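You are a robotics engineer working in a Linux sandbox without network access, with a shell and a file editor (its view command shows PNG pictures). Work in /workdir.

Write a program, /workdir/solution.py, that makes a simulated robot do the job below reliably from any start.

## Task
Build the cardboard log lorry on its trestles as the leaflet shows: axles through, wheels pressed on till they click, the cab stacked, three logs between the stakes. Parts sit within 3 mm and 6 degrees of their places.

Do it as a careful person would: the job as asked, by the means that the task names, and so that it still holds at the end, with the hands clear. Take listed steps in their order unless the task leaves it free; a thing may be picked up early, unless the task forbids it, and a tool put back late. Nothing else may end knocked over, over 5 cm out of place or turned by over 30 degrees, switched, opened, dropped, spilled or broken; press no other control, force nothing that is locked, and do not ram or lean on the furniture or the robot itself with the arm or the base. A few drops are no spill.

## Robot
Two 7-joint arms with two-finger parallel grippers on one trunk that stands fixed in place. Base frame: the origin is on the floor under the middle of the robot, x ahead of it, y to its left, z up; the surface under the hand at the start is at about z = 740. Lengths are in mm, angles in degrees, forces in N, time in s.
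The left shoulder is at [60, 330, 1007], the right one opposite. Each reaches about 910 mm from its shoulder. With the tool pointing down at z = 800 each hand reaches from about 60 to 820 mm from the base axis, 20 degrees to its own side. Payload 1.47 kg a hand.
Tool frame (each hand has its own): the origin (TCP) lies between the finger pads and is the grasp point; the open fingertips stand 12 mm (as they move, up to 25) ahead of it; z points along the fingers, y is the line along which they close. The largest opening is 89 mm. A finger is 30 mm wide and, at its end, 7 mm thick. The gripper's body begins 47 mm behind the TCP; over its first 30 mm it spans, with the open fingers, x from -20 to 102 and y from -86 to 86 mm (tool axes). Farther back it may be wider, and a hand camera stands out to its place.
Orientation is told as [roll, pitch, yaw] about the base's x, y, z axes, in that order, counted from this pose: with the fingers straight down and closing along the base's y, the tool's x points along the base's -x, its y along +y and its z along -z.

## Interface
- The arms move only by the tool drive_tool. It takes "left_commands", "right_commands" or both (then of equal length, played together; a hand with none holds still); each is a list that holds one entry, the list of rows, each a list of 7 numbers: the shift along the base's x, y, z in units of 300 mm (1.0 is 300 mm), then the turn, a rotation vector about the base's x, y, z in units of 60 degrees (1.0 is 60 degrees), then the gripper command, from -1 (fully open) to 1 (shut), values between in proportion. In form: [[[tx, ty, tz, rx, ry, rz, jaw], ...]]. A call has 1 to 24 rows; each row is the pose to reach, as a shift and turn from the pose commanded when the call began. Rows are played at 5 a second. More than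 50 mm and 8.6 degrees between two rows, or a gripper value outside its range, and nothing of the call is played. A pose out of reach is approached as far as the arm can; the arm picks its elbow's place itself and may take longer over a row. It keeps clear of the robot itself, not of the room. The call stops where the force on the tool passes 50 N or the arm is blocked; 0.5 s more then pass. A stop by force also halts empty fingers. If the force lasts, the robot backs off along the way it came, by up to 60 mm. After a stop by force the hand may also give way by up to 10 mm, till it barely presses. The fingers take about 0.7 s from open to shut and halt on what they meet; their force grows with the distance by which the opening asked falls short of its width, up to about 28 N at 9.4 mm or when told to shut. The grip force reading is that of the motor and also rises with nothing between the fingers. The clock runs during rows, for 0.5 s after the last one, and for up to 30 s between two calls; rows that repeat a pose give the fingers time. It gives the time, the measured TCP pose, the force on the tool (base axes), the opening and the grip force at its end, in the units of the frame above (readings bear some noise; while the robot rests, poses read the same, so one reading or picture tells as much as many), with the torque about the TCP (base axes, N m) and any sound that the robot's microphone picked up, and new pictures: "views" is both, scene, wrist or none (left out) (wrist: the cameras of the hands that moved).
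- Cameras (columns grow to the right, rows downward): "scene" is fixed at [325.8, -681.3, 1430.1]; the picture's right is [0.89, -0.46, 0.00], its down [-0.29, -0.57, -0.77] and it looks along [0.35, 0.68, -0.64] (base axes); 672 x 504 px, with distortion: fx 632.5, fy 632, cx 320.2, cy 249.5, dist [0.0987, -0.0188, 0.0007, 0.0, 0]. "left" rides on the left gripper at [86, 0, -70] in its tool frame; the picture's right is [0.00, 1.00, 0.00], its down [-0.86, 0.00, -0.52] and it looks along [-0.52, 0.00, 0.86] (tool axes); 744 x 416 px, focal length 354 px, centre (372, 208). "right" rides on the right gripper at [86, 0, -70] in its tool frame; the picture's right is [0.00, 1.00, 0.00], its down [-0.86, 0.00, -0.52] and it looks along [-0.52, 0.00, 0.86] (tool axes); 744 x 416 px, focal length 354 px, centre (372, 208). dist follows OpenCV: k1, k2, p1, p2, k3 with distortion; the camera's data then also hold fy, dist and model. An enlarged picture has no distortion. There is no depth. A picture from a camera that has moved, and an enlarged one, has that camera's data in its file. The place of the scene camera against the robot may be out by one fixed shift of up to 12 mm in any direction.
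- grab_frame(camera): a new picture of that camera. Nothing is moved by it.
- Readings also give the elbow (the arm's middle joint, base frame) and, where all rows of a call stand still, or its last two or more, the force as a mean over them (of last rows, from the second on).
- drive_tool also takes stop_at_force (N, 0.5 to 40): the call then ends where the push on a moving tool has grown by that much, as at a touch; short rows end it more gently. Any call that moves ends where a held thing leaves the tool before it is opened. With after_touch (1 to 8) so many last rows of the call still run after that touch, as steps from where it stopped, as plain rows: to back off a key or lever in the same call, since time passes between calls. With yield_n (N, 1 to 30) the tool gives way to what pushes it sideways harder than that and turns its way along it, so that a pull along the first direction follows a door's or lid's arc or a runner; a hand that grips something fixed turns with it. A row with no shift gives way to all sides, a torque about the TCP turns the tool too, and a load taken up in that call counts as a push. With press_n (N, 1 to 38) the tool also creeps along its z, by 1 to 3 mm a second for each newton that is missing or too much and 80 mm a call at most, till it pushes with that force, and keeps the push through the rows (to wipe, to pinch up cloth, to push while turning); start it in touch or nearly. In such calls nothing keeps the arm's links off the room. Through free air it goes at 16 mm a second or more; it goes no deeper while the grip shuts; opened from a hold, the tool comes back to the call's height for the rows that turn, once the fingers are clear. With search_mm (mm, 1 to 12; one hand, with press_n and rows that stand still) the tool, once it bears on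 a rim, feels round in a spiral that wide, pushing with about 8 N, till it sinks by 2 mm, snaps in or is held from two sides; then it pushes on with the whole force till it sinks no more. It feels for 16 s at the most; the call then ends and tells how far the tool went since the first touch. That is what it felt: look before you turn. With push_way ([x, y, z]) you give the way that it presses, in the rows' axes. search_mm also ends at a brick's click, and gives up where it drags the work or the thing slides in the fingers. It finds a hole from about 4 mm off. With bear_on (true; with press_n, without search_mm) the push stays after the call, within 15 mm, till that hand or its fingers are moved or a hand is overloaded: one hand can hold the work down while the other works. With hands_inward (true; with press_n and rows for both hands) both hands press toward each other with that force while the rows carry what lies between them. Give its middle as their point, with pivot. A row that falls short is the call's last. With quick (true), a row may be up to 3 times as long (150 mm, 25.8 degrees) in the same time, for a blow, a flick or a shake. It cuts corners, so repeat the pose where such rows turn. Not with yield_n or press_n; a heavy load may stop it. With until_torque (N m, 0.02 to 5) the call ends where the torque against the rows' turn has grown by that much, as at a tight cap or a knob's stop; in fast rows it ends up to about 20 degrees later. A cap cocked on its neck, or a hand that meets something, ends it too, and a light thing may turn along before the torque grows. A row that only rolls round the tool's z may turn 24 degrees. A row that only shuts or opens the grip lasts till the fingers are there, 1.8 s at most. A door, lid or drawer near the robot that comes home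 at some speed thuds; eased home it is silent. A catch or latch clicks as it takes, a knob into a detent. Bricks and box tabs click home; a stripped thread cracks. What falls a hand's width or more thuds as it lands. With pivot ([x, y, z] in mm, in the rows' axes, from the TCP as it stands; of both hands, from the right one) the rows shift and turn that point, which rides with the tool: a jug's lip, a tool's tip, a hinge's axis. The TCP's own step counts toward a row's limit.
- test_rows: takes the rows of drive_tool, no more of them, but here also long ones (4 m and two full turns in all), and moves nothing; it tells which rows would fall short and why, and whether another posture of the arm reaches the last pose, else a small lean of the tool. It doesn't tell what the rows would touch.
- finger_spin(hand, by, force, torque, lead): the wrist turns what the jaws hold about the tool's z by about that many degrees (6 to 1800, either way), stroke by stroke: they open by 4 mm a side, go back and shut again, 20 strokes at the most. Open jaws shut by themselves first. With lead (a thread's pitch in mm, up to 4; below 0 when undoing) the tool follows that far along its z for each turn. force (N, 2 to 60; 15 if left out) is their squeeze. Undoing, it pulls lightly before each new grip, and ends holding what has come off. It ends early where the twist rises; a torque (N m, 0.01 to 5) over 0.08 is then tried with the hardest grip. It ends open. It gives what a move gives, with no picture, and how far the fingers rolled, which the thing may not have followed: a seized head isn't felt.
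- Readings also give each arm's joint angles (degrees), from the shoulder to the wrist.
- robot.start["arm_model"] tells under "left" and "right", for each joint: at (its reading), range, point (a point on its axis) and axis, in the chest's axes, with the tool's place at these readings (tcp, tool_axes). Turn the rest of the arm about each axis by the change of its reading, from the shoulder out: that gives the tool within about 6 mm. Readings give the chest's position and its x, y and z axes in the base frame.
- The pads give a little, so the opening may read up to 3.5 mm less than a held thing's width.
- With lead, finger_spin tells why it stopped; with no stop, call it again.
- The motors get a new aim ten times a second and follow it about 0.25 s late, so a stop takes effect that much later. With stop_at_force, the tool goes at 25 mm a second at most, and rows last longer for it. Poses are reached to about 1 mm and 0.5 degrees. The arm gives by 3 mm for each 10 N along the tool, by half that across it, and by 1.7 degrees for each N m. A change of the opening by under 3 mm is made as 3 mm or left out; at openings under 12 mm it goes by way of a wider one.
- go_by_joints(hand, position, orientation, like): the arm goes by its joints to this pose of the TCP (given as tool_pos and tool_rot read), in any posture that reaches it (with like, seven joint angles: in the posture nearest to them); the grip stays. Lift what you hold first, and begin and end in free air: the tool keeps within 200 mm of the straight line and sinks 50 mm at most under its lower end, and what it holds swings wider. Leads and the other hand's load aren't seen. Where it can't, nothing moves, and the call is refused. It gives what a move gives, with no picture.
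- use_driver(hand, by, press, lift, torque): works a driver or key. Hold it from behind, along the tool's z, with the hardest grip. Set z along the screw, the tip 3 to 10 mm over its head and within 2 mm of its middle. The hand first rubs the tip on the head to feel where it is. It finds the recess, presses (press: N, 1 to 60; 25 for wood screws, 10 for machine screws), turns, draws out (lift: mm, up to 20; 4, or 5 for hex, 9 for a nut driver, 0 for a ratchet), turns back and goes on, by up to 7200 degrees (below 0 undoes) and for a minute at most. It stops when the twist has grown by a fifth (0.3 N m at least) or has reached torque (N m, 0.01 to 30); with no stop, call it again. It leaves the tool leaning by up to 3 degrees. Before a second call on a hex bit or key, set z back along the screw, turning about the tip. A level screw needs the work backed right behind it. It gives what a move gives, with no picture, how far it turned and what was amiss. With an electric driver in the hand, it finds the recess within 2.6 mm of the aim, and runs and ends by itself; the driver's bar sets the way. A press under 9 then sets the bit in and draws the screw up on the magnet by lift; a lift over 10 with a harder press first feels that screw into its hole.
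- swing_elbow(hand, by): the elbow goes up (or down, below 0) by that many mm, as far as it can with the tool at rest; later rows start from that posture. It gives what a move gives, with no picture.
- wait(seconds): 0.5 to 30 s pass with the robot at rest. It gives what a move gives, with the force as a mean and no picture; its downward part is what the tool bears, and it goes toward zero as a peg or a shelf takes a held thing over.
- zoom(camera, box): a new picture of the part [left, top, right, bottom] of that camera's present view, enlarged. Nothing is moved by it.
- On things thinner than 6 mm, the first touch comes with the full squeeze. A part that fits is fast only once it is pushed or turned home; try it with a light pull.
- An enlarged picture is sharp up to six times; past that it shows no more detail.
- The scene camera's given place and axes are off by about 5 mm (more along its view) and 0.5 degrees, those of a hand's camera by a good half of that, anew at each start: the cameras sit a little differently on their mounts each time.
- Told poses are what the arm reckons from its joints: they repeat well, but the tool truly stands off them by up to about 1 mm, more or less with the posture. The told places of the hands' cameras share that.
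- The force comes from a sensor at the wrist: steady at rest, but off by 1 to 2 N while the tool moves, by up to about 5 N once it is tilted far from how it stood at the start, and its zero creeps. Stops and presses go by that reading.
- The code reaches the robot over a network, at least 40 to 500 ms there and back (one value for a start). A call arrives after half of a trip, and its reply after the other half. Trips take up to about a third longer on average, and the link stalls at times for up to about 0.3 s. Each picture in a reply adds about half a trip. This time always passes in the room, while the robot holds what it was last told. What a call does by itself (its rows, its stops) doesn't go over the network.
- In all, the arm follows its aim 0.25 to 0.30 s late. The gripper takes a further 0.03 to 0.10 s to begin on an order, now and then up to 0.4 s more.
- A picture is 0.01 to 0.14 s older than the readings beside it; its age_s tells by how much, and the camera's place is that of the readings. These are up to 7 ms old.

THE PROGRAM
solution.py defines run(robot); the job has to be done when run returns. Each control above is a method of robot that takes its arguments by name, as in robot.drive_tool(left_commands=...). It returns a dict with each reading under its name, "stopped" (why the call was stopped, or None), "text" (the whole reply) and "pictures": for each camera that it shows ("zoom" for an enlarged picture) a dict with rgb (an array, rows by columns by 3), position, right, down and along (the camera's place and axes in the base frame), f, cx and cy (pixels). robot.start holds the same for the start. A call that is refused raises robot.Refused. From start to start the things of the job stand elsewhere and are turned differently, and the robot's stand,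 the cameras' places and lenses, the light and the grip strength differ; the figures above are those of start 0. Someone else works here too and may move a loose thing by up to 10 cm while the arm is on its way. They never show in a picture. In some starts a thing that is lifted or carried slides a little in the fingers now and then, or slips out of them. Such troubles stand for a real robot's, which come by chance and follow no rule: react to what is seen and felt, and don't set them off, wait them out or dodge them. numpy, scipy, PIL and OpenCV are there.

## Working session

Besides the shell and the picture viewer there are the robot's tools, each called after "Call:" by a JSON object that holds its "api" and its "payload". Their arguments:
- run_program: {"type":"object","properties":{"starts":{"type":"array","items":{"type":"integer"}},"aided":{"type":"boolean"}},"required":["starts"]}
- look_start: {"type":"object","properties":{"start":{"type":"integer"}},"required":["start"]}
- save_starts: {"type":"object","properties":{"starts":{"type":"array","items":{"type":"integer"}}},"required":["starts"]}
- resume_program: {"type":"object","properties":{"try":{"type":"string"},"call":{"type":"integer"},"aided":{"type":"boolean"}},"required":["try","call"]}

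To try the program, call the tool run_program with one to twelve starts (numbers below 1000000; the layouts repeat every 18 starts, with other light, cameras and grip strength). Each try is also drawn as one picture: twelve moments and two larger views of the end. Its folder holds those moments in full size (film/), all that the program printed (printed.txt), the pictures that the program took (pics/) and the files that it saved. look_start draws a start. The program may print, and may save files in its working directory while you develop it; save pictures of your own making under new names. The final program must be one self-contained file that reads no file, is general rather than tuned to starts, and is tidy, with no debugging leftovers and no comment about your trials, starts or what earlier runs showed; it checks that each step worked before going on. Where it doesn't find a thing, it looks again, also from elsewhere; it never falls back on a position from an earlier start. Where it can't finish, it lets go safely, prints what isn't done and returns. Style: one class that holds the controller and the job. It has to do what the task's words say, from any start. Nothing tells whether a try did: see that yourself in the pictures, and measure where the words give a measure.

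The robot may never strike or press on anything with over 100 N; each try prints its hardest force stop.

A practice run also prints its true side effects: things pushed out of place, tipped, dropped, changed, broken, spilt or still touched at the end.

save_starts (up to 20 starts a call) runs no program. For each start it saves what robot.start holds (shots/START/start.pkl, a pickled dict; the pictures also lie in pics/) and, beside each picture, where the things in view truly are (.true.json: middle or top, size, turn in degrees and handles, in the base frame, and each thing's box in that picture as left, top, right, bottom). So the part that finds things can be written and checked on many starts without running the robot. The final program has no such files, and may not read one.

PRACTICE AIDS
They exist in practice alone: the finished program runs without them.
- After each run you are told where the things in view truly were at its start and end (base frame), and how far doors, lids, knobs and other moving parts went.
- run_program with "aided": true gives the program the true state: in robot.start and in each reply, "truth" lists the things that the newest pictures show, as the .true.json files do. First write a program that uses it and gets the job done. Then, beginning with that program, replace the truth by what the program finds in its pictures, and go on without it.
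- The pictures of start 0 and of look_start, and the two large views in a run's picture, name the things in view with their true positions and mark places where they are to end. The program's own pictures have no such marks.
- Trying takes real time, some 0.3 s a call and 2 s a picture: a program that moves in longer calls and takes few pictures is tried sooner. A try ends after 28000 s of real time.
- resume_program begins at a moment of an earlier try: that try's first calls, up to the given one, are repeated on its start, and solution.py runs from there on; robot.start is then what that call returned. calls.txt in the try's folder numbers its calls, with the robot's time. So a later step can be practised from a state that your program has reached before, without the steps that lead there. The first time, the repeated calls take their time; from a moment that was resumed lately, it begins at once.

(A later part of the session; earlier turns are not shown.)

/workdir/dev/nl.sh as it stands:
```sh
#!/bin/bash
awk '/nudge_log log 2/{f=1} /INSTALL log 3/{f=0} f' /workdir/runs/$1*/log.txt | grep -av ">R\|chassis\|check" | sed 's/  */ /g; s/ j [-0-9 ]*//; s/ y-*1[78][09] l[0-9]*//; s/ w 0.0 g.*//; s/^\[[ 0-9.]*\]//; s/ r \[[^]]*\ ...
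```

```bash
cd /workdir/runs/051_start73; awk '/INSTALL log 2/{f=1} /INSTALL log 3/{f=0} f' log.txt | awk '/let_go left fitted/{n++} n>=2' | grep -av "chassis at" | sed 's/  */ /g; s/ j [-0-9 ]*//; s/ err \[[^]]*\]//; s/ w [0-9.]* g.*//; s/^\[ *\([0-9]*\) [0-9.]*\]/\1/' | cut -c1-110 | head -48; python - <<'EOF'
import glob, json, numpy as np
for f in sorted(glob.glob('pics/*_left.json') + glob.glob('pics/*_right.json'), key=lambda f: int(f.split('/')[1].split('_')[0]))[-62:-28]:
    print(f.split('/')[1][:-5], end=' ')
EOF
ls pics | grep true | tail -2
```

```text
871 let_go left fitted
872 >L1 [63.27 21.35 82.46] y-180 l30 F [ 0.9 -1.2 0.2]
873 >L5 [ 62.64 21.48 124.86] y-180 l30 F [ 1.3 -1.6 -0. ]
873 = insert True cpu 3.8
873 nudge_log log 2
877 fit#121 log at [62.84 8.74 54.84] d [ 0.14 -1.02 0.21] r [-0. -0.03 -0.49] q 0.95 n 73
878 >L1 [ 63.15 9.38 125.02] y-180 l35 F [ 1.1 -1.6 -0. ]
879 >L9 [62.43 8.94 93.02] y-180 l35 F [ 1.3 -1.5 0.2]
880 >L2 [62.1 8.83 86.22] y-180 l35 F [ 1.6 -1.7 0.1]
881 >L1 [62.1 8.93 86.32] y-180 l35 F [ 1.5 -1.7 0.1]
882 >L1 [62.1 8.73 85.32] y-180 l35 F [ 1. -1.9 -0.1]
883 >L1 [62.3 8.63 84.82] y-180 l35 F [ 1.11 -1.7 1.3 ]
884 >L4 [62.39 12.13 84.32] y-180 l35 F [ 1.21 -1.6 1. ]
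885 >L4 [ 62.64 10.77 123.32] y-180 l35 F [ 1.1 -1.2 0.1]
889 fit#123 log at [62.87 9.71 55.05] d [ 0.09 -0.39 0.32] r [-0.01 -0.08 0.13] q 0.80 n 72
890 >L1 [ 63.07 9.45 124.97] y180 l35 F [ 1.3 -1.4 -0. ]
891 >L9 [62.6 10.84 92.68] y180 l35 F [ 1. -1.3 0.1]
892 >L2 [62.59 10.74 86.78] y180 l35 F [ 1.5 -1.4 -0.5]
893 >L1 [62.68 10.54 85.48] y180 l35 F [ 1.4 -1.7 -0. ]
894 >L1 [62.68 10.64 85.48] y180 l35 F [ 1.2 -1.7 0.1]
895 >L1 [62.78 10.14 85.18] y180 l35 F [ 1.01 -1.9 2. ]
896 >L3 [62.78 12.44 85.97] y180 l35 F [ 0.81 -2.7 3. ]
897 >L4 [ 62.46 12.85 124.18] y180 l35 F [ 0.8 -2.2 -0.3]
901 fit#125 log at [62.89 8.86 54.98] d [ 0.09 -1.31 0.29] r [-0.01 -0.1 0.17] q 0.86 n 59
902 >L1 [ 62.68 8.68 125.29] y180 l35 F [ 0.8 -1.2 -0.2]
903 >L9 [63.1 9.32 92.89] y180 l35 F [ 1.31 -1.9 0.2 ]
904 >L2 [63.08 9.31 85.99] y180 l35 F [ 1. -1.9 0. ]
905 >L1 [62.98 9.31 86.19] y180 l35 F [ 1.1 -1.9 0.1]
906 >L1 [63.08 9.31 85.49] y180 l35 F [ 0.81 -1.6 0.7 ]
907 >L1 [63.08 9.4 85.19] y180 l35 F [ 0.71 -1.69 2.2 ]
908 >L4 [63.07 12.8 85.18] y180 l35 F [ 0.71 -2.29 2.9 ]
909 >L4 [ 62.26 12.48 123.38] y180 l35 F [ 1.2 -1.4 -0. ]
909 check left log 2
913 fit#127 log at [63.06 11.17 55.07] d [0.09 2.27 0.07] r [0. 0.03 0.21] q 0.83 n 73
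913 offset log [-0.04 -0.17 0.36] 0.40 mm 0.4 deg
913 = check True cpu 0.5
935_right 947_left 948_right 959_left 960_right 971_left 972_right 976_left 989_left 990_right 994_left 996_left 998_left 1000_left 1005_left 1007_left 1009_left 1011_left 1014_left 1022_left 1023_right 1030_left 1031_right 1035_left 1036_right 1043_left 1044_right 1048_left 1049_right 1054_left 1056_left 1059_left 1061_left 1067_left 
```

```bash
cd /workdir/runs/051_start73; ls f12[5-9]* f13[0-3]*; python - <<'EOF'
import cv2, numpy as np, glob
fs = [f for f in sorted(glob.glob('f1*_chassis.jpg')) if 126 <= int(f[1:4]) <= 130][:2]
print(fs)
cv2.imwrite('/workdir/dev/m.jpg', np.vstack([cv2.resize(cv2.imread(f)[:, :1488], (1300, 363)) for f in fs]))
EOF
```

```text
f125_log.jpg
f126_chassis.jpg
f127_log.jpg
f128_log.jpg
f129_chassis.jpg
f130_chassis.jpg
f131_chassis.jpg
f132_chassis.jpg
f133_chassis.jpg
['f126_chassis.jpg', 'f129_chassis.jpg']
```

View /workdir/dev/m.jpg

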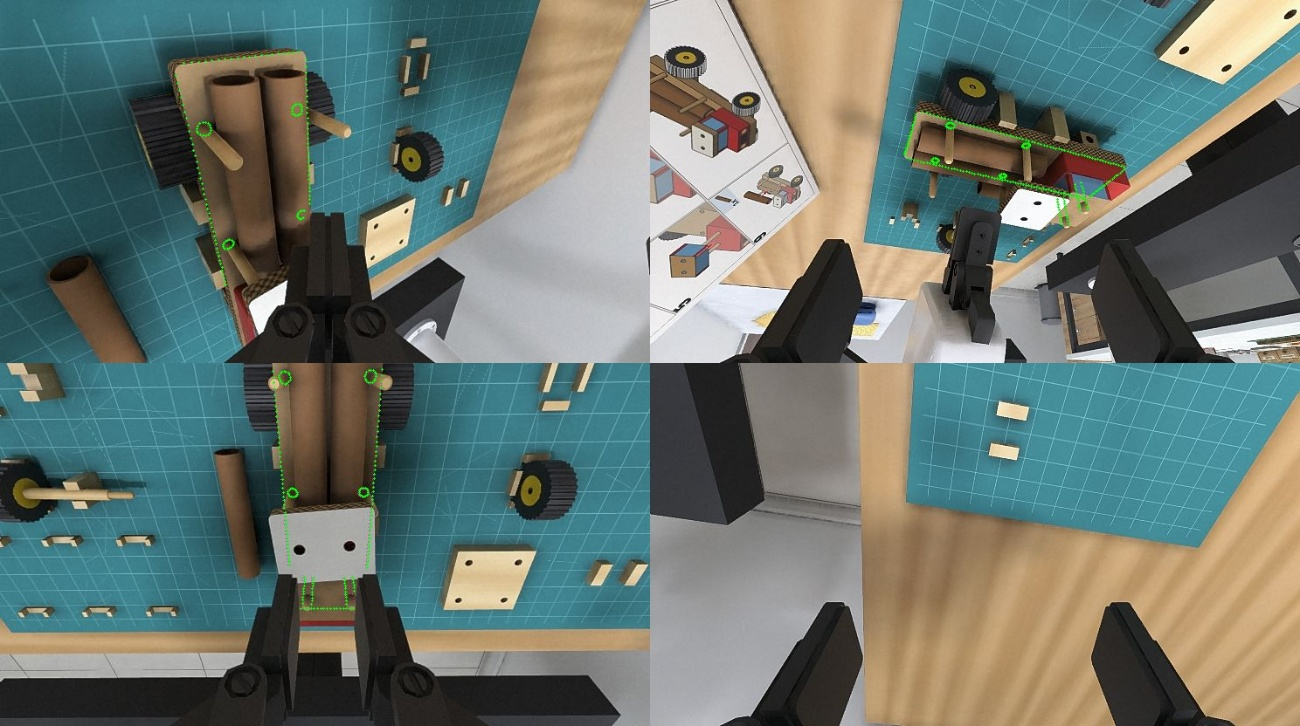

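```bash
cd /workdir/dev && wc -l a_geom.py b_kit.py c_ctrl.py d_job.py dbg.py && cat d_job.py | head -520
```

```text
  723 a_geom.py
  114 b_kit.py
  417 c_ctrl.py
  523 d_job.py
  151 dbg.py
 1928 total

    # ------------------------------------------------------------------------------------------ planning

    def stance(self, hand, part, frame, grasp, opening, way, near):
        """The cheapest way to have the part at that pose in this grasp: cost, the tool's pose, its least gap.

        Loose cab blocks in the way count for less than other things, since they can be set aside.
        """
        movable = [other for other in self.loose("bonnet", "window") if other is not part]
        fixed = self.obstacles(part, *movable)
        soft = [solid for other in movable for solid in part_boxes(other.kind, other.pose)]
        cloud = skin(hand_boxes(np.eye(4), opening))
        best = (np.inf, None, -np.inf)
        for same in symmetries(part.kind):
            tool = level(part.kind, frame) @ same @ grasp
            cost = (0.03 * angle(tool[:3, 2], -Z) + 0.15 * abs(90 - angle(tool[:3, 1], Z))
                    + 0.01 * abs(self.wrist(hand, tool)[0] - self.wrist(hand, near)[0])
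                    + 0.1 * max(abs(self.wrist(hand, tool)[0] - 180) - 135, 0)
                    + 25 * sum(norm(skew[:3, 3]) < 6 and norm(turn_of(skew)) < 15 for skew in inv(tool) @ self.balked))
            if cost < best[0] and self.reaches(hand, tool) and abs(tool[2, 1]) < 0.7:
                back = self.way_up(tool) if way is None else way
                points = np.vstack([apply(tool, cloud) + k * back for k in (0, 8, 20)])
                room = gaps(points, fixed)
                cost += np.sum(0.2 * np.maximum(7 - room, 0) + 25 * np.maximum(0.6 - room, 0))
                cost += np.sum(np.clip(2 * (7 - gaps(points, soft)), 0, 14))
                if cost < best[0]:
                    best = (cost, tool, room.min())
        return best

    @staticmethod
    def way_up(tool):
        """The steepest way along which open fingers leave what lies between them."""
        return unit(Z - tool[:3, 1] * tool[2, 1])

    def plan(self, hand, part, goal, way):
        """The best grasp with which the hand can both take the part and hold it at the goal."""
        best = SimpleNamespace(cost=np.inf)
        for grasp, width, cost in grasps(part.kind):
            if cost < best.cost:
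                pick = self.stance(hand, part, part.pose, grasp, width + 9, None, self.tool(hand))
                if cost + pick[0] < best.cost:
                    put = self.stance(hand, part, goal, grasp, width + 3, way, pick[1])
                    if cost + pick[0] + put[0] < best.cost:
                        best = SimpleNamespace(cost=cost + pick[0] + put[0], hand=hand, grasp=grasp, width=width,
                                               goal=goal, pick=pick[1], put=put[1], room=pick[2])
        return best

    def seat_pose(self, seat):
        """Where the seat now is; a wheel's seat is on its axle."""
        if seat.kind == "wheel":
            return seat.axle.part.pose @ pose(-2 * WHEEL_Y * Y) @ HALF_TURN
        return self.chassis.pose @ seat.pose

    def way_of(self, seat):
        return self.chassis.pose[:3, :3] @ seat.way

    def hand_at(self, frame):
        return "left" if frame[1, 3] > 0 else "right"

    def work_zones(self, without=None):
        """The room that axles and wheels need, where they lie and on their way to the chassis."""
        zones = [box(level(part.kind, part.pose), (-34, -34, -25), (34, 34, 25))
                 for part in self.loose("wheel", "axle") if part is not without]
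        for seat in self.seats:
            if seat.part is None and seat.kind in ("wheel", "axle"):
                zones.append(box(self.chassis.pose @ seat.pose, (-32, 0, -25), (32, seat.mouth + 45, 25)))
        return zones

    def free_spot(self, part, hand, shunned=()):
        """The poses in which the part may be laid on a clear place on the hand's side of the mat."""
        rest, _ = resting_poses(part.kind)[part.kind in ("roof", "stake")]
        spots = lattice(np.arange(-110, 111, 10), SIDE[hand] * np.arange(-60, 311, 10), [20])
        room = np.minimum(distances(spots, [*self.things(part), *self.holders, *shunned]),
                          distances(spots, self.work_zones(part)) + 12)
        spot = spots[np.argmax(np.minimum(room, 66) - 0.01 * norm(spots - part.pose[:3, 3]))]
        yaws = {"axle": [0], "wheel": [180], "log": [90]}.get(part.kind, (0, 90, 180, 270))
        return [pose(spot * [1, 1, 0], yaw * Z) @ pose(-centre_of(part.kind) * [1, 1, 0]) @ rest for yaw in yaws]

    # ------------------------------------------------------------------------------------------ handling

    def pick(self, part, plan):
        """Take the part as planned. Tells whether the hand now holds it."""
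        hand, up = plan.hand, self.way_up(plan.pick)
        part.pose = plan.pick @ inv(plan.grasp)
        self.gap[hand] = WIDE_OPEN if part.kind in BLOCKS else plan.width + 24
        if not self.travel(hand, moved(plan.pick, (62 - min(plan.pick[2, 3], 35)) * up + 15 * Z), [plan.pick]):
            return False
        views = [self.look(hand)]
        if not any(self.refit(each, part, (3, 3, 0.4, tilt, tilt, 3))
                   for each in (self.close_ups(views, part), views) for tilt in (0.5, 4)):
            self.doubted.append(part.pose[:3, 3])
            self.forget(part)
            return False
        tool = part.pose @ plan.grasp
        self.gap[hand] = plan.width + 9
        self.handled.add(part.kind)
        self.steer(hand, moved(tool, 24 * up))
        if not self.steer(hand, tool, pace=5, stop_at_force=TOUCH):
            self.balked = np.append(self.balked, [tool], axis=0)
            self.back_off(hand, 40 * up)
            self.forget(part)
            return False
        astray = inv(tool) @ self.tool(hand)                           # closing, the pads take out the rest of it
        grasp = plan.grasp @ pose(astray[:3, 3] * [1, 0, 1], turn_of(astray) * Y)
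        self.grip(hand, max(plan.width - SQUEEZE[part.kind], 0))
        force, opening = self.reply[hand + "_grasp_force"], self.opening(hand)
        self.load[hand], part.state = SimpleNamespace(part=part, grasp=grasp, force=force, opening=opening,
                                                      width=plan.width, sighted=False), "held"
        if force < 3 or not 0.4 * plan.width < opening < plan.width + 2:
            self.balked = np.append(self.balked, [tool], axis=0)
            self.lose(hand)
            return False
        gripped = self.aimed(hand)
        if not self.move(hand, moved(gripped, self.way_out(part)), pace=4, stop_at_force=FIRM) and self.holds(hand):
            self.move(hand, gripped, pace=3, stop_at_force=TOUCH)
            self.let_go(hand, "loose")
            self.back_off(hand, 45 * Z)
            return False
        return True

    def way_out(self, part):
        """The shift that frees a part: back along a seat's way in if it lies in one, or else up."""
        for seat in self.seats:
            astray, way = (part.pose - self.chassis.pose @ seat.pose)[:3, 3], self.way_of(seat)
            if seat.kind == part.kind and norm(np.cross(astray, way)) < 6 and -10 < astray @ way < seat.mouth + 2:
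                return (seat.mouth + 10 - astray @ way) * way
        return 18 * Z

    def let_go(self, hand, state):
        """Open the fingers just enough to free the load, and note where it then lies."""
        load, self.load[hand] = self.load[hand], None
        load.part.pose, load.part.state = self.tool(hand) @ inv(load.grasp), state
        self.grip(hand, load.width + (3 if load.width > 12 else 8))

    def lose(self, hand):
        """Give up a load that is not in the fingers as it should be, and draw the hand back."""
        part = self.load[hand].part
        self.let_go(hand, "loose")
        self.forget(part)
        self.back_off(hand, 45 * Z)

    def lay_down(self, hand, goals):
        """Set the load down on the mat, at the handiest of these poses. Tells whether it got there."""
        load = self.load[hand]
        _, tool, room = min((self.stance(hand, load.part, goal, load.grasp, load.width + 3, None, self.tool(hand))
                             for goal in goals), key=lambda stance: stance[0])
        if room < 0 or not self.travel(hand, moved(tool, 50 * Z), [tool]):
            return False
        self.move(hand, moved(tool, 16 * Z), pace=5, stop_at_force=TOUCH)
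        self.steer(hand, moved(tool, 0.3 * Z), pace=4, stop_at_force=TOUCH)
        if (self.tool(hand) - tool)[2, 3] > 3:
            self.back_off(hand, 30 * Z)
            return False
        self.let_go(hand, "loose")
        self.back_off(hand, 15 * Z, 30 * Z)
        return True

    def put_back(self, hand):
        """Be rid of the load: lay it where it was found, or on a free spot, or else on whatever is below it."""
        part = self.load[hand].part
        goals, shunned = [part.home], []
        while self.holds(hand) and len(shunned) < 5:
            if self.lay_down(hand, goals):
                part.home = part.pose
                return
            shunned += part_boxes(part.kind, goals[0])[:1]
            goals = self.free_spot(part, hand, shunned)
        if self.holds(hand):
            self.move(hand, moved(self.aimed(hand), -self.aimed(hand)[2, 3] * Z), pace=5, stop_at_force=TOUCH)
        self.lose(hand)

    def plan_aside(self, part):
        """The best plan to move a part to a free spot."""
        side = {"axle": "left", "wheel": "right"}.get(part.kind, self.hand_at(part.pose))
        goals = self.free_spot(part, side)
        for hand in (side, OTHER[side]):
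            best = min((self.plan(hand, part, goal, None) for goal in goals), key=lambda plan: plan.cost)
            if np.isfinite(best.cost):
                break
        return best

    def set_aside(self, part, plan):
        """Move a part to a free spot as planned. Tells whether that went well."""
        if not (np.isfinite(plan.cost) and self.pick(part, plan)):
            return False
        part.home = plan.goal
        self.put_back(plan.hand)
        return any(part is other for other in self.parts)

    def in_the_way(self, part, seat, plan):
        """A loose block that hinders this plan, if there is one."""
        needed = hand_boxes(plan.pick, plan.width + 9) + (self.work_zones() if seat.kind in ("wheel", "axle") else [])
        for other in self.loose("bonnet", "window"):
            if other is not part and gaps(skin(part_boxes(other.kind, other.pose)), needed).min() < 1.5:
                return other
        return None

    def way_in(self, hand, seat):
        """The tool's pose at which the load is let go, and the one from which it starts in."""
        load, way = self.load[hand], self.way_of(seat)
        for short in seat.shorts:
            _, tool, room = self.stance(hand, load.part, moved(self.seat_pose(seat), short * way), load.grasp,
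                                        load.width + 3, way, self.tool(hand))
            if room > 0.4:
                return tool, moved(tool, (seat.mouth + HOVER - short) * way)
        return None, None

    def hover(self, hand, ready, way, tool):
        """Bring the load to the pose from which it goes in along `way` till the tool is at `tool`."""
        if norm((ready - self.tool(hand))[:3, 3]) < 15:
            return True
        if way[2] > 0.5:
            return self.travel(hand, ready, [tool])
        if not self.travel(hand, moved(ready, 40 * Z), [tool]):
            return False
        if not self.move(hand, ready, pace=5, stop_at_force=TOUCH):
            self.back_off(hand, 45 * Z)
            return False
        return True

    def insert(self, hand, seat):
        """Bring the load to its seat, sight it in, slide it home and let go. Tells whether all of that went well."""
        load, helper = self.load[hand], OTHER[hand]
        part, way, vain = load.part, self.way_of(seat), []
        for _ in range(4):
            near, peg = self.tool(helper), np.zeros((0, 3))
            if seat.kind == "wheel":
                axle = seat.axle.part
                axle.pose = self.seat_pose(seat.axle) @ pose(-WHEEL_Y * Y, -AXLE_SAG * X) @ pose(WHEEL_Y * Y)
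                near, peg = pusher(axle.pose), apply(axle.pose, [(0, k - AXLE_TIP, 3.5) for k in (0, 8)])
            tool, ready = self.way_in(hand, seat)
            if tool is None or not self.hover(hand, ready, way, tool):
                return False
            post = self.vantage(helper, part.kind, ready @ inv(load.grasp), [ready, tool], near, peg, vain)
            if post is not None:
                self.gap[helper] = WIDE_OPEN
                self.travel(helper, post)
            if not (self.hover(hand, ready, way, tool) and self.holds(hand)):
                return False
            views = self.measure(hand)
            if views is None:
                vain.append(self.tool(helper))
                continue
            if seat.kind == "wheel":
                self.refit([self.zoom(view, peg, 12) for view in views], axle, (0.4, 2, 0.3, 0.2, 0.01, 0.3))
                self.brace(helper, axle.pose, 0.5)
            tool, ready = self.way_in(hand, seat)
            if tool is None or not self.hover(hand, ready, way, tool):
                return False
            entered = self.slide_in(hand, tool, way, norm((ready - tool)[:3, 3]) - HOVER, seat.lead)
            if entered and (seat.kind != "log" or self.sits_firm(hand, tool)):
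                self.let_go(hand, "fitted")
                short = (part.pose - self.seat_pose(seat))[:3, 3] @ way
                part.pose = moved(self.seat_pose(seat), short * way * (way[2] < 0.5))
                self.leave(hand, way)
                return True
            if not self.holds(hand):
                return False
            self.move(hand, moved(self.aimed(hand), ((ready - self.aimed(hand))[:3, 3] @ way) * way), pace=5)
            if seat.kind == "wheel":
                self.push_axle(helper, seat.axle)
        return False

    def give_up(self, hand, seat):
        """End an insertion that failed. Tells whether the part slipped out of the fingers into its seat's way."""
        load, way = self.load[hand], self.way_of(seat)
        part, astray = load.part, (self.tool(hand) @ inv(load.grasp) - self.seat_pose(seat))[:3, 3]
        if self.holds(hand) or norm(np.cross(astray, way)) > 15:
            self.put_back(hand)
            if not load.sighted:                                       # it may have slid far in the fingers
                self.forget(part)
            return False
        self.let_go(hand, "fitted")
        self.leave(hand, way)
        seat.part = part
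        if self.check(hand, seat) is None:
            self.forget(part)
            seat.part = None
        return seat.part is not None

    def leave(self, hand, way):
        """Draw the open fingers back from a part that came in along that way."""
        self.back_off(hand, *([12 * way, 14 * (way + Z)] if way[2] < 0.5 else [16 * way, 26 * way]))

    def sits_firm(self, hand, tool):
        """Look whether the load came down with the tool to that pose, sitting in the fingers as it was last seen."""
        load = self.load[hand]
        expected = self.tool(hand) @ inv(load.grasp)
        if (self.tool(hand) - tool)[2, 3] > 3 or not self.holds(hand) or self.measure(hand) is None:
            return False
        return norm(np.cross(Z, (load.part.pose - expected)[:3, 3])) < 1.5

    def slide_in(self, hand, tool, way, depth, lead):
        """Steer the load to the mouth, `depth` before the tool's last pose, and slide it in as far as it goes lightly.

        Tells whether it got in by `lead` at least; in that stretch, a part that meets a rim is tried a little aside.
        """
        lags = []
        for before in (9, 6, 3):
            aim = moved(tool, np.mean(lags or [self.lag(hand)], axis=0))
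            if not self.move(hand, moved(aim, (depth + before) * way), pace=5, stop_at_force=TOUCH):
                return False
            lags.append(self.lag(hand))
        rest, start = self.force(hand), depth + 3
        for distance, turn in PECKS:
            aside = distance * apply(pose(turn=turn * way), unit(np.cross(X, way)))
            aside[2] = max(aside[2], -1)                                                   # a tyre just clears the mat
            aim = moved(tool, np.mean(lags[-3:], axis=0) + aside)
            going = self.move(hand, moved(aim, start * way), moved(aim, max(depth - lead, 0) * way),
                              pace=1.5, stop_at_force=FIRM)
            if going and (self.force(hand) - rest) @ way < 1.2:
                self.move(hand, aim, pace=4, stop_at_force=FIRM)
                return self.holds(hand)
            start = (self.tool(hand) - tool)[:3, 3] @ way + 5
            self.move(hand, moved(aim, start * way), pace=4)
            lags = lags * going + [self.lag(hand) + GIVE * (self.force(hand) - rest)]          # a stop resets the aim
            if not self.holds(hand):
                break
        return False

    def brace(self, hand, hub, gap):
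        """Bring the shut fingers to that gap from a wheel's outer face."""
        tool, out = pusher(hub), hub[:3, 1]
        self.gap[hand] = 0
        if norm((tool - self.tool(hand))[:3, 3]) > 12:
            self.travel(hand, moved(tool, 14 * out + 35 * Z), [tool])
            self.move(hand, moved(tool, 10 * out), pace=5, stop_at_force=TOUCH)
        return self.steer(hand, moved(tool, gap * out), pace=3, stop_at_force=TOUCH)

    def push_axle(self, hand, seat):
        """Push an axle the rest of its way with the shut fingers."""
        self.brace(hand, seat.part.pose, 2)
        seat.part.pose = self.seat_pose(seat)
        out = seat.part.pose[:3, 1]
        self.steer(hand, pusher(moved(seat.part.pose, 0.4 * out)), pace=3, stop_at_force=FIRM)
        self.back_off(hand, 10 * out, 20 * Z + 10 * out)

    def nudge_log(self, seat):
        """While a log lies too near the deck's middle, feel for its flank with the shut fingers and push it outward."""
        part, side, hand = seat.part, np.sign(seat.pose[1, 3]), self.hand_at(seat.pose)
        for _ in range(3):
            views = [self.look(each) for each in SIDE]
            self.refit_chassis(views)
            goal, out = self.seat_pose(seat), side * self.chassis.pose[:3, 1]
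            part.pose = moved(goal, -out)
            seen = self.refit(self.close_ups(views, part), part, (2, 2, 0.15, 1, 0.2, 1))
            short = (goal - part.pose)[:3, 3] @ out
            flank = goal[:3, 3] + RODS["log"][0] * unit(Z - out) - (short + 1) * out
            tool = tool_at(flank, heading(-self.chassis.pose[:3, 0]), 35 * np.cross(Z, out))
            tool = tool @ pose((0, 7 * side, -fingertip(0)))
            if not seen or short < 1.1 or not self.reaches(hand, tool):
                return
            self.gap[hand] = 0
            if not self.travel(hand, moved(tool, 40 * Z), [tool]):
                return
            if self.steer(hand, moved(tool, 7 * Z), pace=4, stop_at_force=TOUCH):
                rest = self.force(hand)
                for step in (6.5, 0.8, 0.8, 0.8, 0.8, 0.8):
                    going = self.move(hand, moved(self.aimed(hand), -step * Z), pace=4, stop_at_force=TOUCH)
                    if not going or (self.force(hand) - rest)[2] > 1:
                        break
                self.move(hand, moved(self.aimed(hand), (short + 1.5) * out), pace=1, stop_at_force=TOUCH)
            self.back_off(hand, 5 * Z - out, 35 * Z)

    def press_wheel(self, hand, seat):
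        """Press the wheel on between both hands, evenly and a little harder each time. Tells whether it clicked.

        Arms that bear on something also push across, so each step takes that out again.
        """
        axle, helper, edge = seat.axle.part, OTHER[hand], 15 * X + fingertip(0) * Z
        self.brace(helper, axle.pose, 0.3)
        self.brace(hand, seat.part.pose, 1)
        axis = axle.pose[:3, 1]
        inward, across = {hand: axis, helper: -axis}, np.eye(3) - np.outer(axis, axis)
        rest, start = ({each: read(each) for each in SIDE} for read in (self.force, self.aimed))
        hubs, clicks = {each: apply(self.tool(each), edge) for each in SIDE}, self.clicks
        for _ in range(36):
            force = {each: self.force(each) - rest[each] for each in SIDE}
            push = {each: -force[each] @ inward[each] for each in SIDE}
            if self.clicks > clicks or max(push.values()) > HARDEST_PRESS:
                break
            paths = {}
            for each in SIDE:
                ahead = 3.0 if min(push.values()) > 1.5 else 1.5 * (push[each] < 1.5) * (1 if each == hand else 0.3)
                step = (across @ (0.7 * (hubs[each] - apply(self.tool(each), edge)) + GIVE * force[each])
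                        + inward[each] * (ahead + 0.5 * (push[OTHER[each]] - push[each])))
                paths[each] = [moved(self.aimed(each), share * step) for share in (0.5, 1)]
            if not self.drive(paths):
                break
        paths = {}
        for each in SIDE:                                              # ease the push off evenly, then draw back
            eased = moved(start[each], inward[each] * (inward[each] @ (self.tool(each) - start[each])[:3, 3]))
            paths[each] = [moved(eased, share * (self.aimed(each) - eased)[:3, 3]) for share in np.linspace(1, 0, 7)]
            paths[each] += [moved(eased, -k * inward[each] + max(k - 10, 0) * 2 * Z) for k in (4, 10, 16, 22)]
        self.drive(paths)
        if self.clicks > clicks:
            axle.pose = self.seat_pose(seat.axle)
        seat.part.pose = self.seat_pose(seat)
        return self.clicks > clicks

    # ------------------------------------------------------------------------------------------ the job

    def in_place(self, seat, views):
        """Whether the views show the seat's part in its place; None if they don't show it at all."""
        part, goal = seat.part, self.chassis.pose @ seat.pose
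        if not self.refit(views, part, (2, 2, 1, 1, 1, 1)):
            return None
        distance, turn = offset(seat.kind, part.pose, goal)
        if seat.kind in ("axle", "wheel"):
            part.pose = goal @ pose(apply(inv(goal), part.pose[:3, 3]) * Y)
        return distance < 2.8 and turn < 5.5

    def check(self, hand, seat):
        """Look whether the seat's part sits in its place; in doubt look again from all round, and along its way in."""
        views = [self.look(each) for each in SIDE]
        self.refit_chassis(views)
        if self.in_place(seat, self.close_ups(views, seat.part)):
            return True
        views = self.look_round(hand, self.seat_pose(seat)[:3, 3])
        if not self.refit_chassis(views):
            raise RuntimeError("the chassis no longer sits on its trestles")
        goal = self.seat_pose(seat)
        shifts = np.vstack([np.arange(0, seat.mouth + 1)[:, None] * self.way_of(seat), (seat.part.pose - goal)[:3, 3]])
        scores = likeness(views, seat.kind, goal, shifts, 1.5, self.things(seat.part))[0] - 0.005 * norm(shifts)
        seat.part.pose = moved(goal, shifts[scores.argmax()])
        return self.in_place(seat, views)

    def secure(self, hand, seat):
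        """Push the part home if it needs that. Tells whether it then sits right; None if it is gone."""
        for _ in range(2 if seat.kind in ("axle", "wheel") else 1):
            if seat.kind == "wheel" and self.press_wheel(hand, seat):
                return True
            if seat.kind == "axle":
                self.push_axle(hand, seat)
            if seat.kind == "log" and seat.pose[1, 3] != 0:
                self.nudge_log(seat)
            verdict = self.check(hand, seat)
            if verdict is None or (verdict and seat.kind != "wheel"):
                return verdict
        return False

    def take_off(self, seat):
        """Take a part that sits badly off the lorry and lay it back. Tells whether it came off."""
        part = seat.part
        part.state, hand = "loose", self.hand_at(part.home)
        plan = self.plan(hand, part, part.home, None)
        if np.isfinite(plan.cost) and plan.room > -0.5 and self.pick(part, plan):
            self.put_back(hand)
            if seat.kind == "wheel":                                   # it may click with its other face inward
                part.pose = part.home = part.pose @ HALF_TURN
        elif any(part is other for other in self.parts):
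            part.state = "fitted"
            return False
        return True

    def choose(self, seat):
        """The loose part that is best fitted to the seat, and the plan for it."""
        way = self.way_of(seat)
        goal = moved(self.seat_pose(seat), seat.shorts[-1] * way)
        options = []
        for part in self.loose(seat.kind):
            first = self.hand_at(goal if way[2] < 0.5 else part.pose)
            plan = self.plan(first, part, goal, way)
            if plan.cost > AWKWARD and way[2] > 0.5:
                plan = min(plan, self.plan(OTHER[first], part, goal, way), key=lambda plan: plan.cost)
            options.append((plan.cost + 0.01 * norm((part.pose - goal)[:3, 3]), part, plan))
        if not options:
            raise RuntimeError(f"no {seat.kind} was found")
        return min(options, key=lambda option: option[0])[1:]

    def install(self, seat):
        """Fetch a part and fit it to the seat; look round and start over when that goes wrong."""
        trouble_at = self.seat_pose(seat)[:3, 3] if not self.loose(seat.kind) else None
        for _ in range(10):
            for hand in SIDE:
                if self.winding(hand) > 60:
                    self.park(hand)
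            if trouble_at is not None:
                self.search(seat.kind, trouble_at)
            part, plan = self.choose(seat)
            trouble_at = part.pose[:3, 3]
            hindrance = self.in_the_way(part, seat, plan) if np.isfinite(plan.cost) else None
            if hindrance:
                trouble_at = None if self.set_aside(hindrance, self.plan_aside(hindrance)) else hindrance.pose[:3, 3]
            elif plan.cost > AWKWARD and (aside := self.plan_aside(part)).cost < plan.cost - 20:
                trouble_at = None if self.set_aside(part, aside) else trouble_at
            elif not np.isfinite(plan.cost):
                self.doubted.append(trouble_at)
                self.forget(part)
            elif self.pick(part, plan):
                hand = plan.hand
                inserted, trouble_at = self.insert(hand, seat), (trouble_at + self.tool(hand)[:3, 3]) / 2
                if not inserted and not self.give_up(hand, seat):
                    continue
                seat.part = part
                seat.done = self.secure(hand, seat)
                if seat.done is None:
                    self.forget(part)
                elif seat.done or not self.take_off(seat):
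                    return
                seat.part = None
        raise RuntimeError(f"the {seat.name} could not be fitted")

    def build(self):
        """Do the leaflet's steps in their order, clear the hands away, and say how far that got."""
        try:
            self.survey()
            for seat in self.seats:
                self.install(seat)
        except (RuntimeError, self.robot.Refused) as trouble:
            print("Stopped:", trouble)
        for hand in SIDE:
            if self.load[hand]:
                self.put_back(hand)
            self.park(hand)
        undone = [seat.name for seat in self.seats if not seat.done]
        print("Not done: " + ", ".join(undone) if undone else "The lorry is built.")
        if self.cracks:
            print("A crack was heard: a part may be broken.")
```

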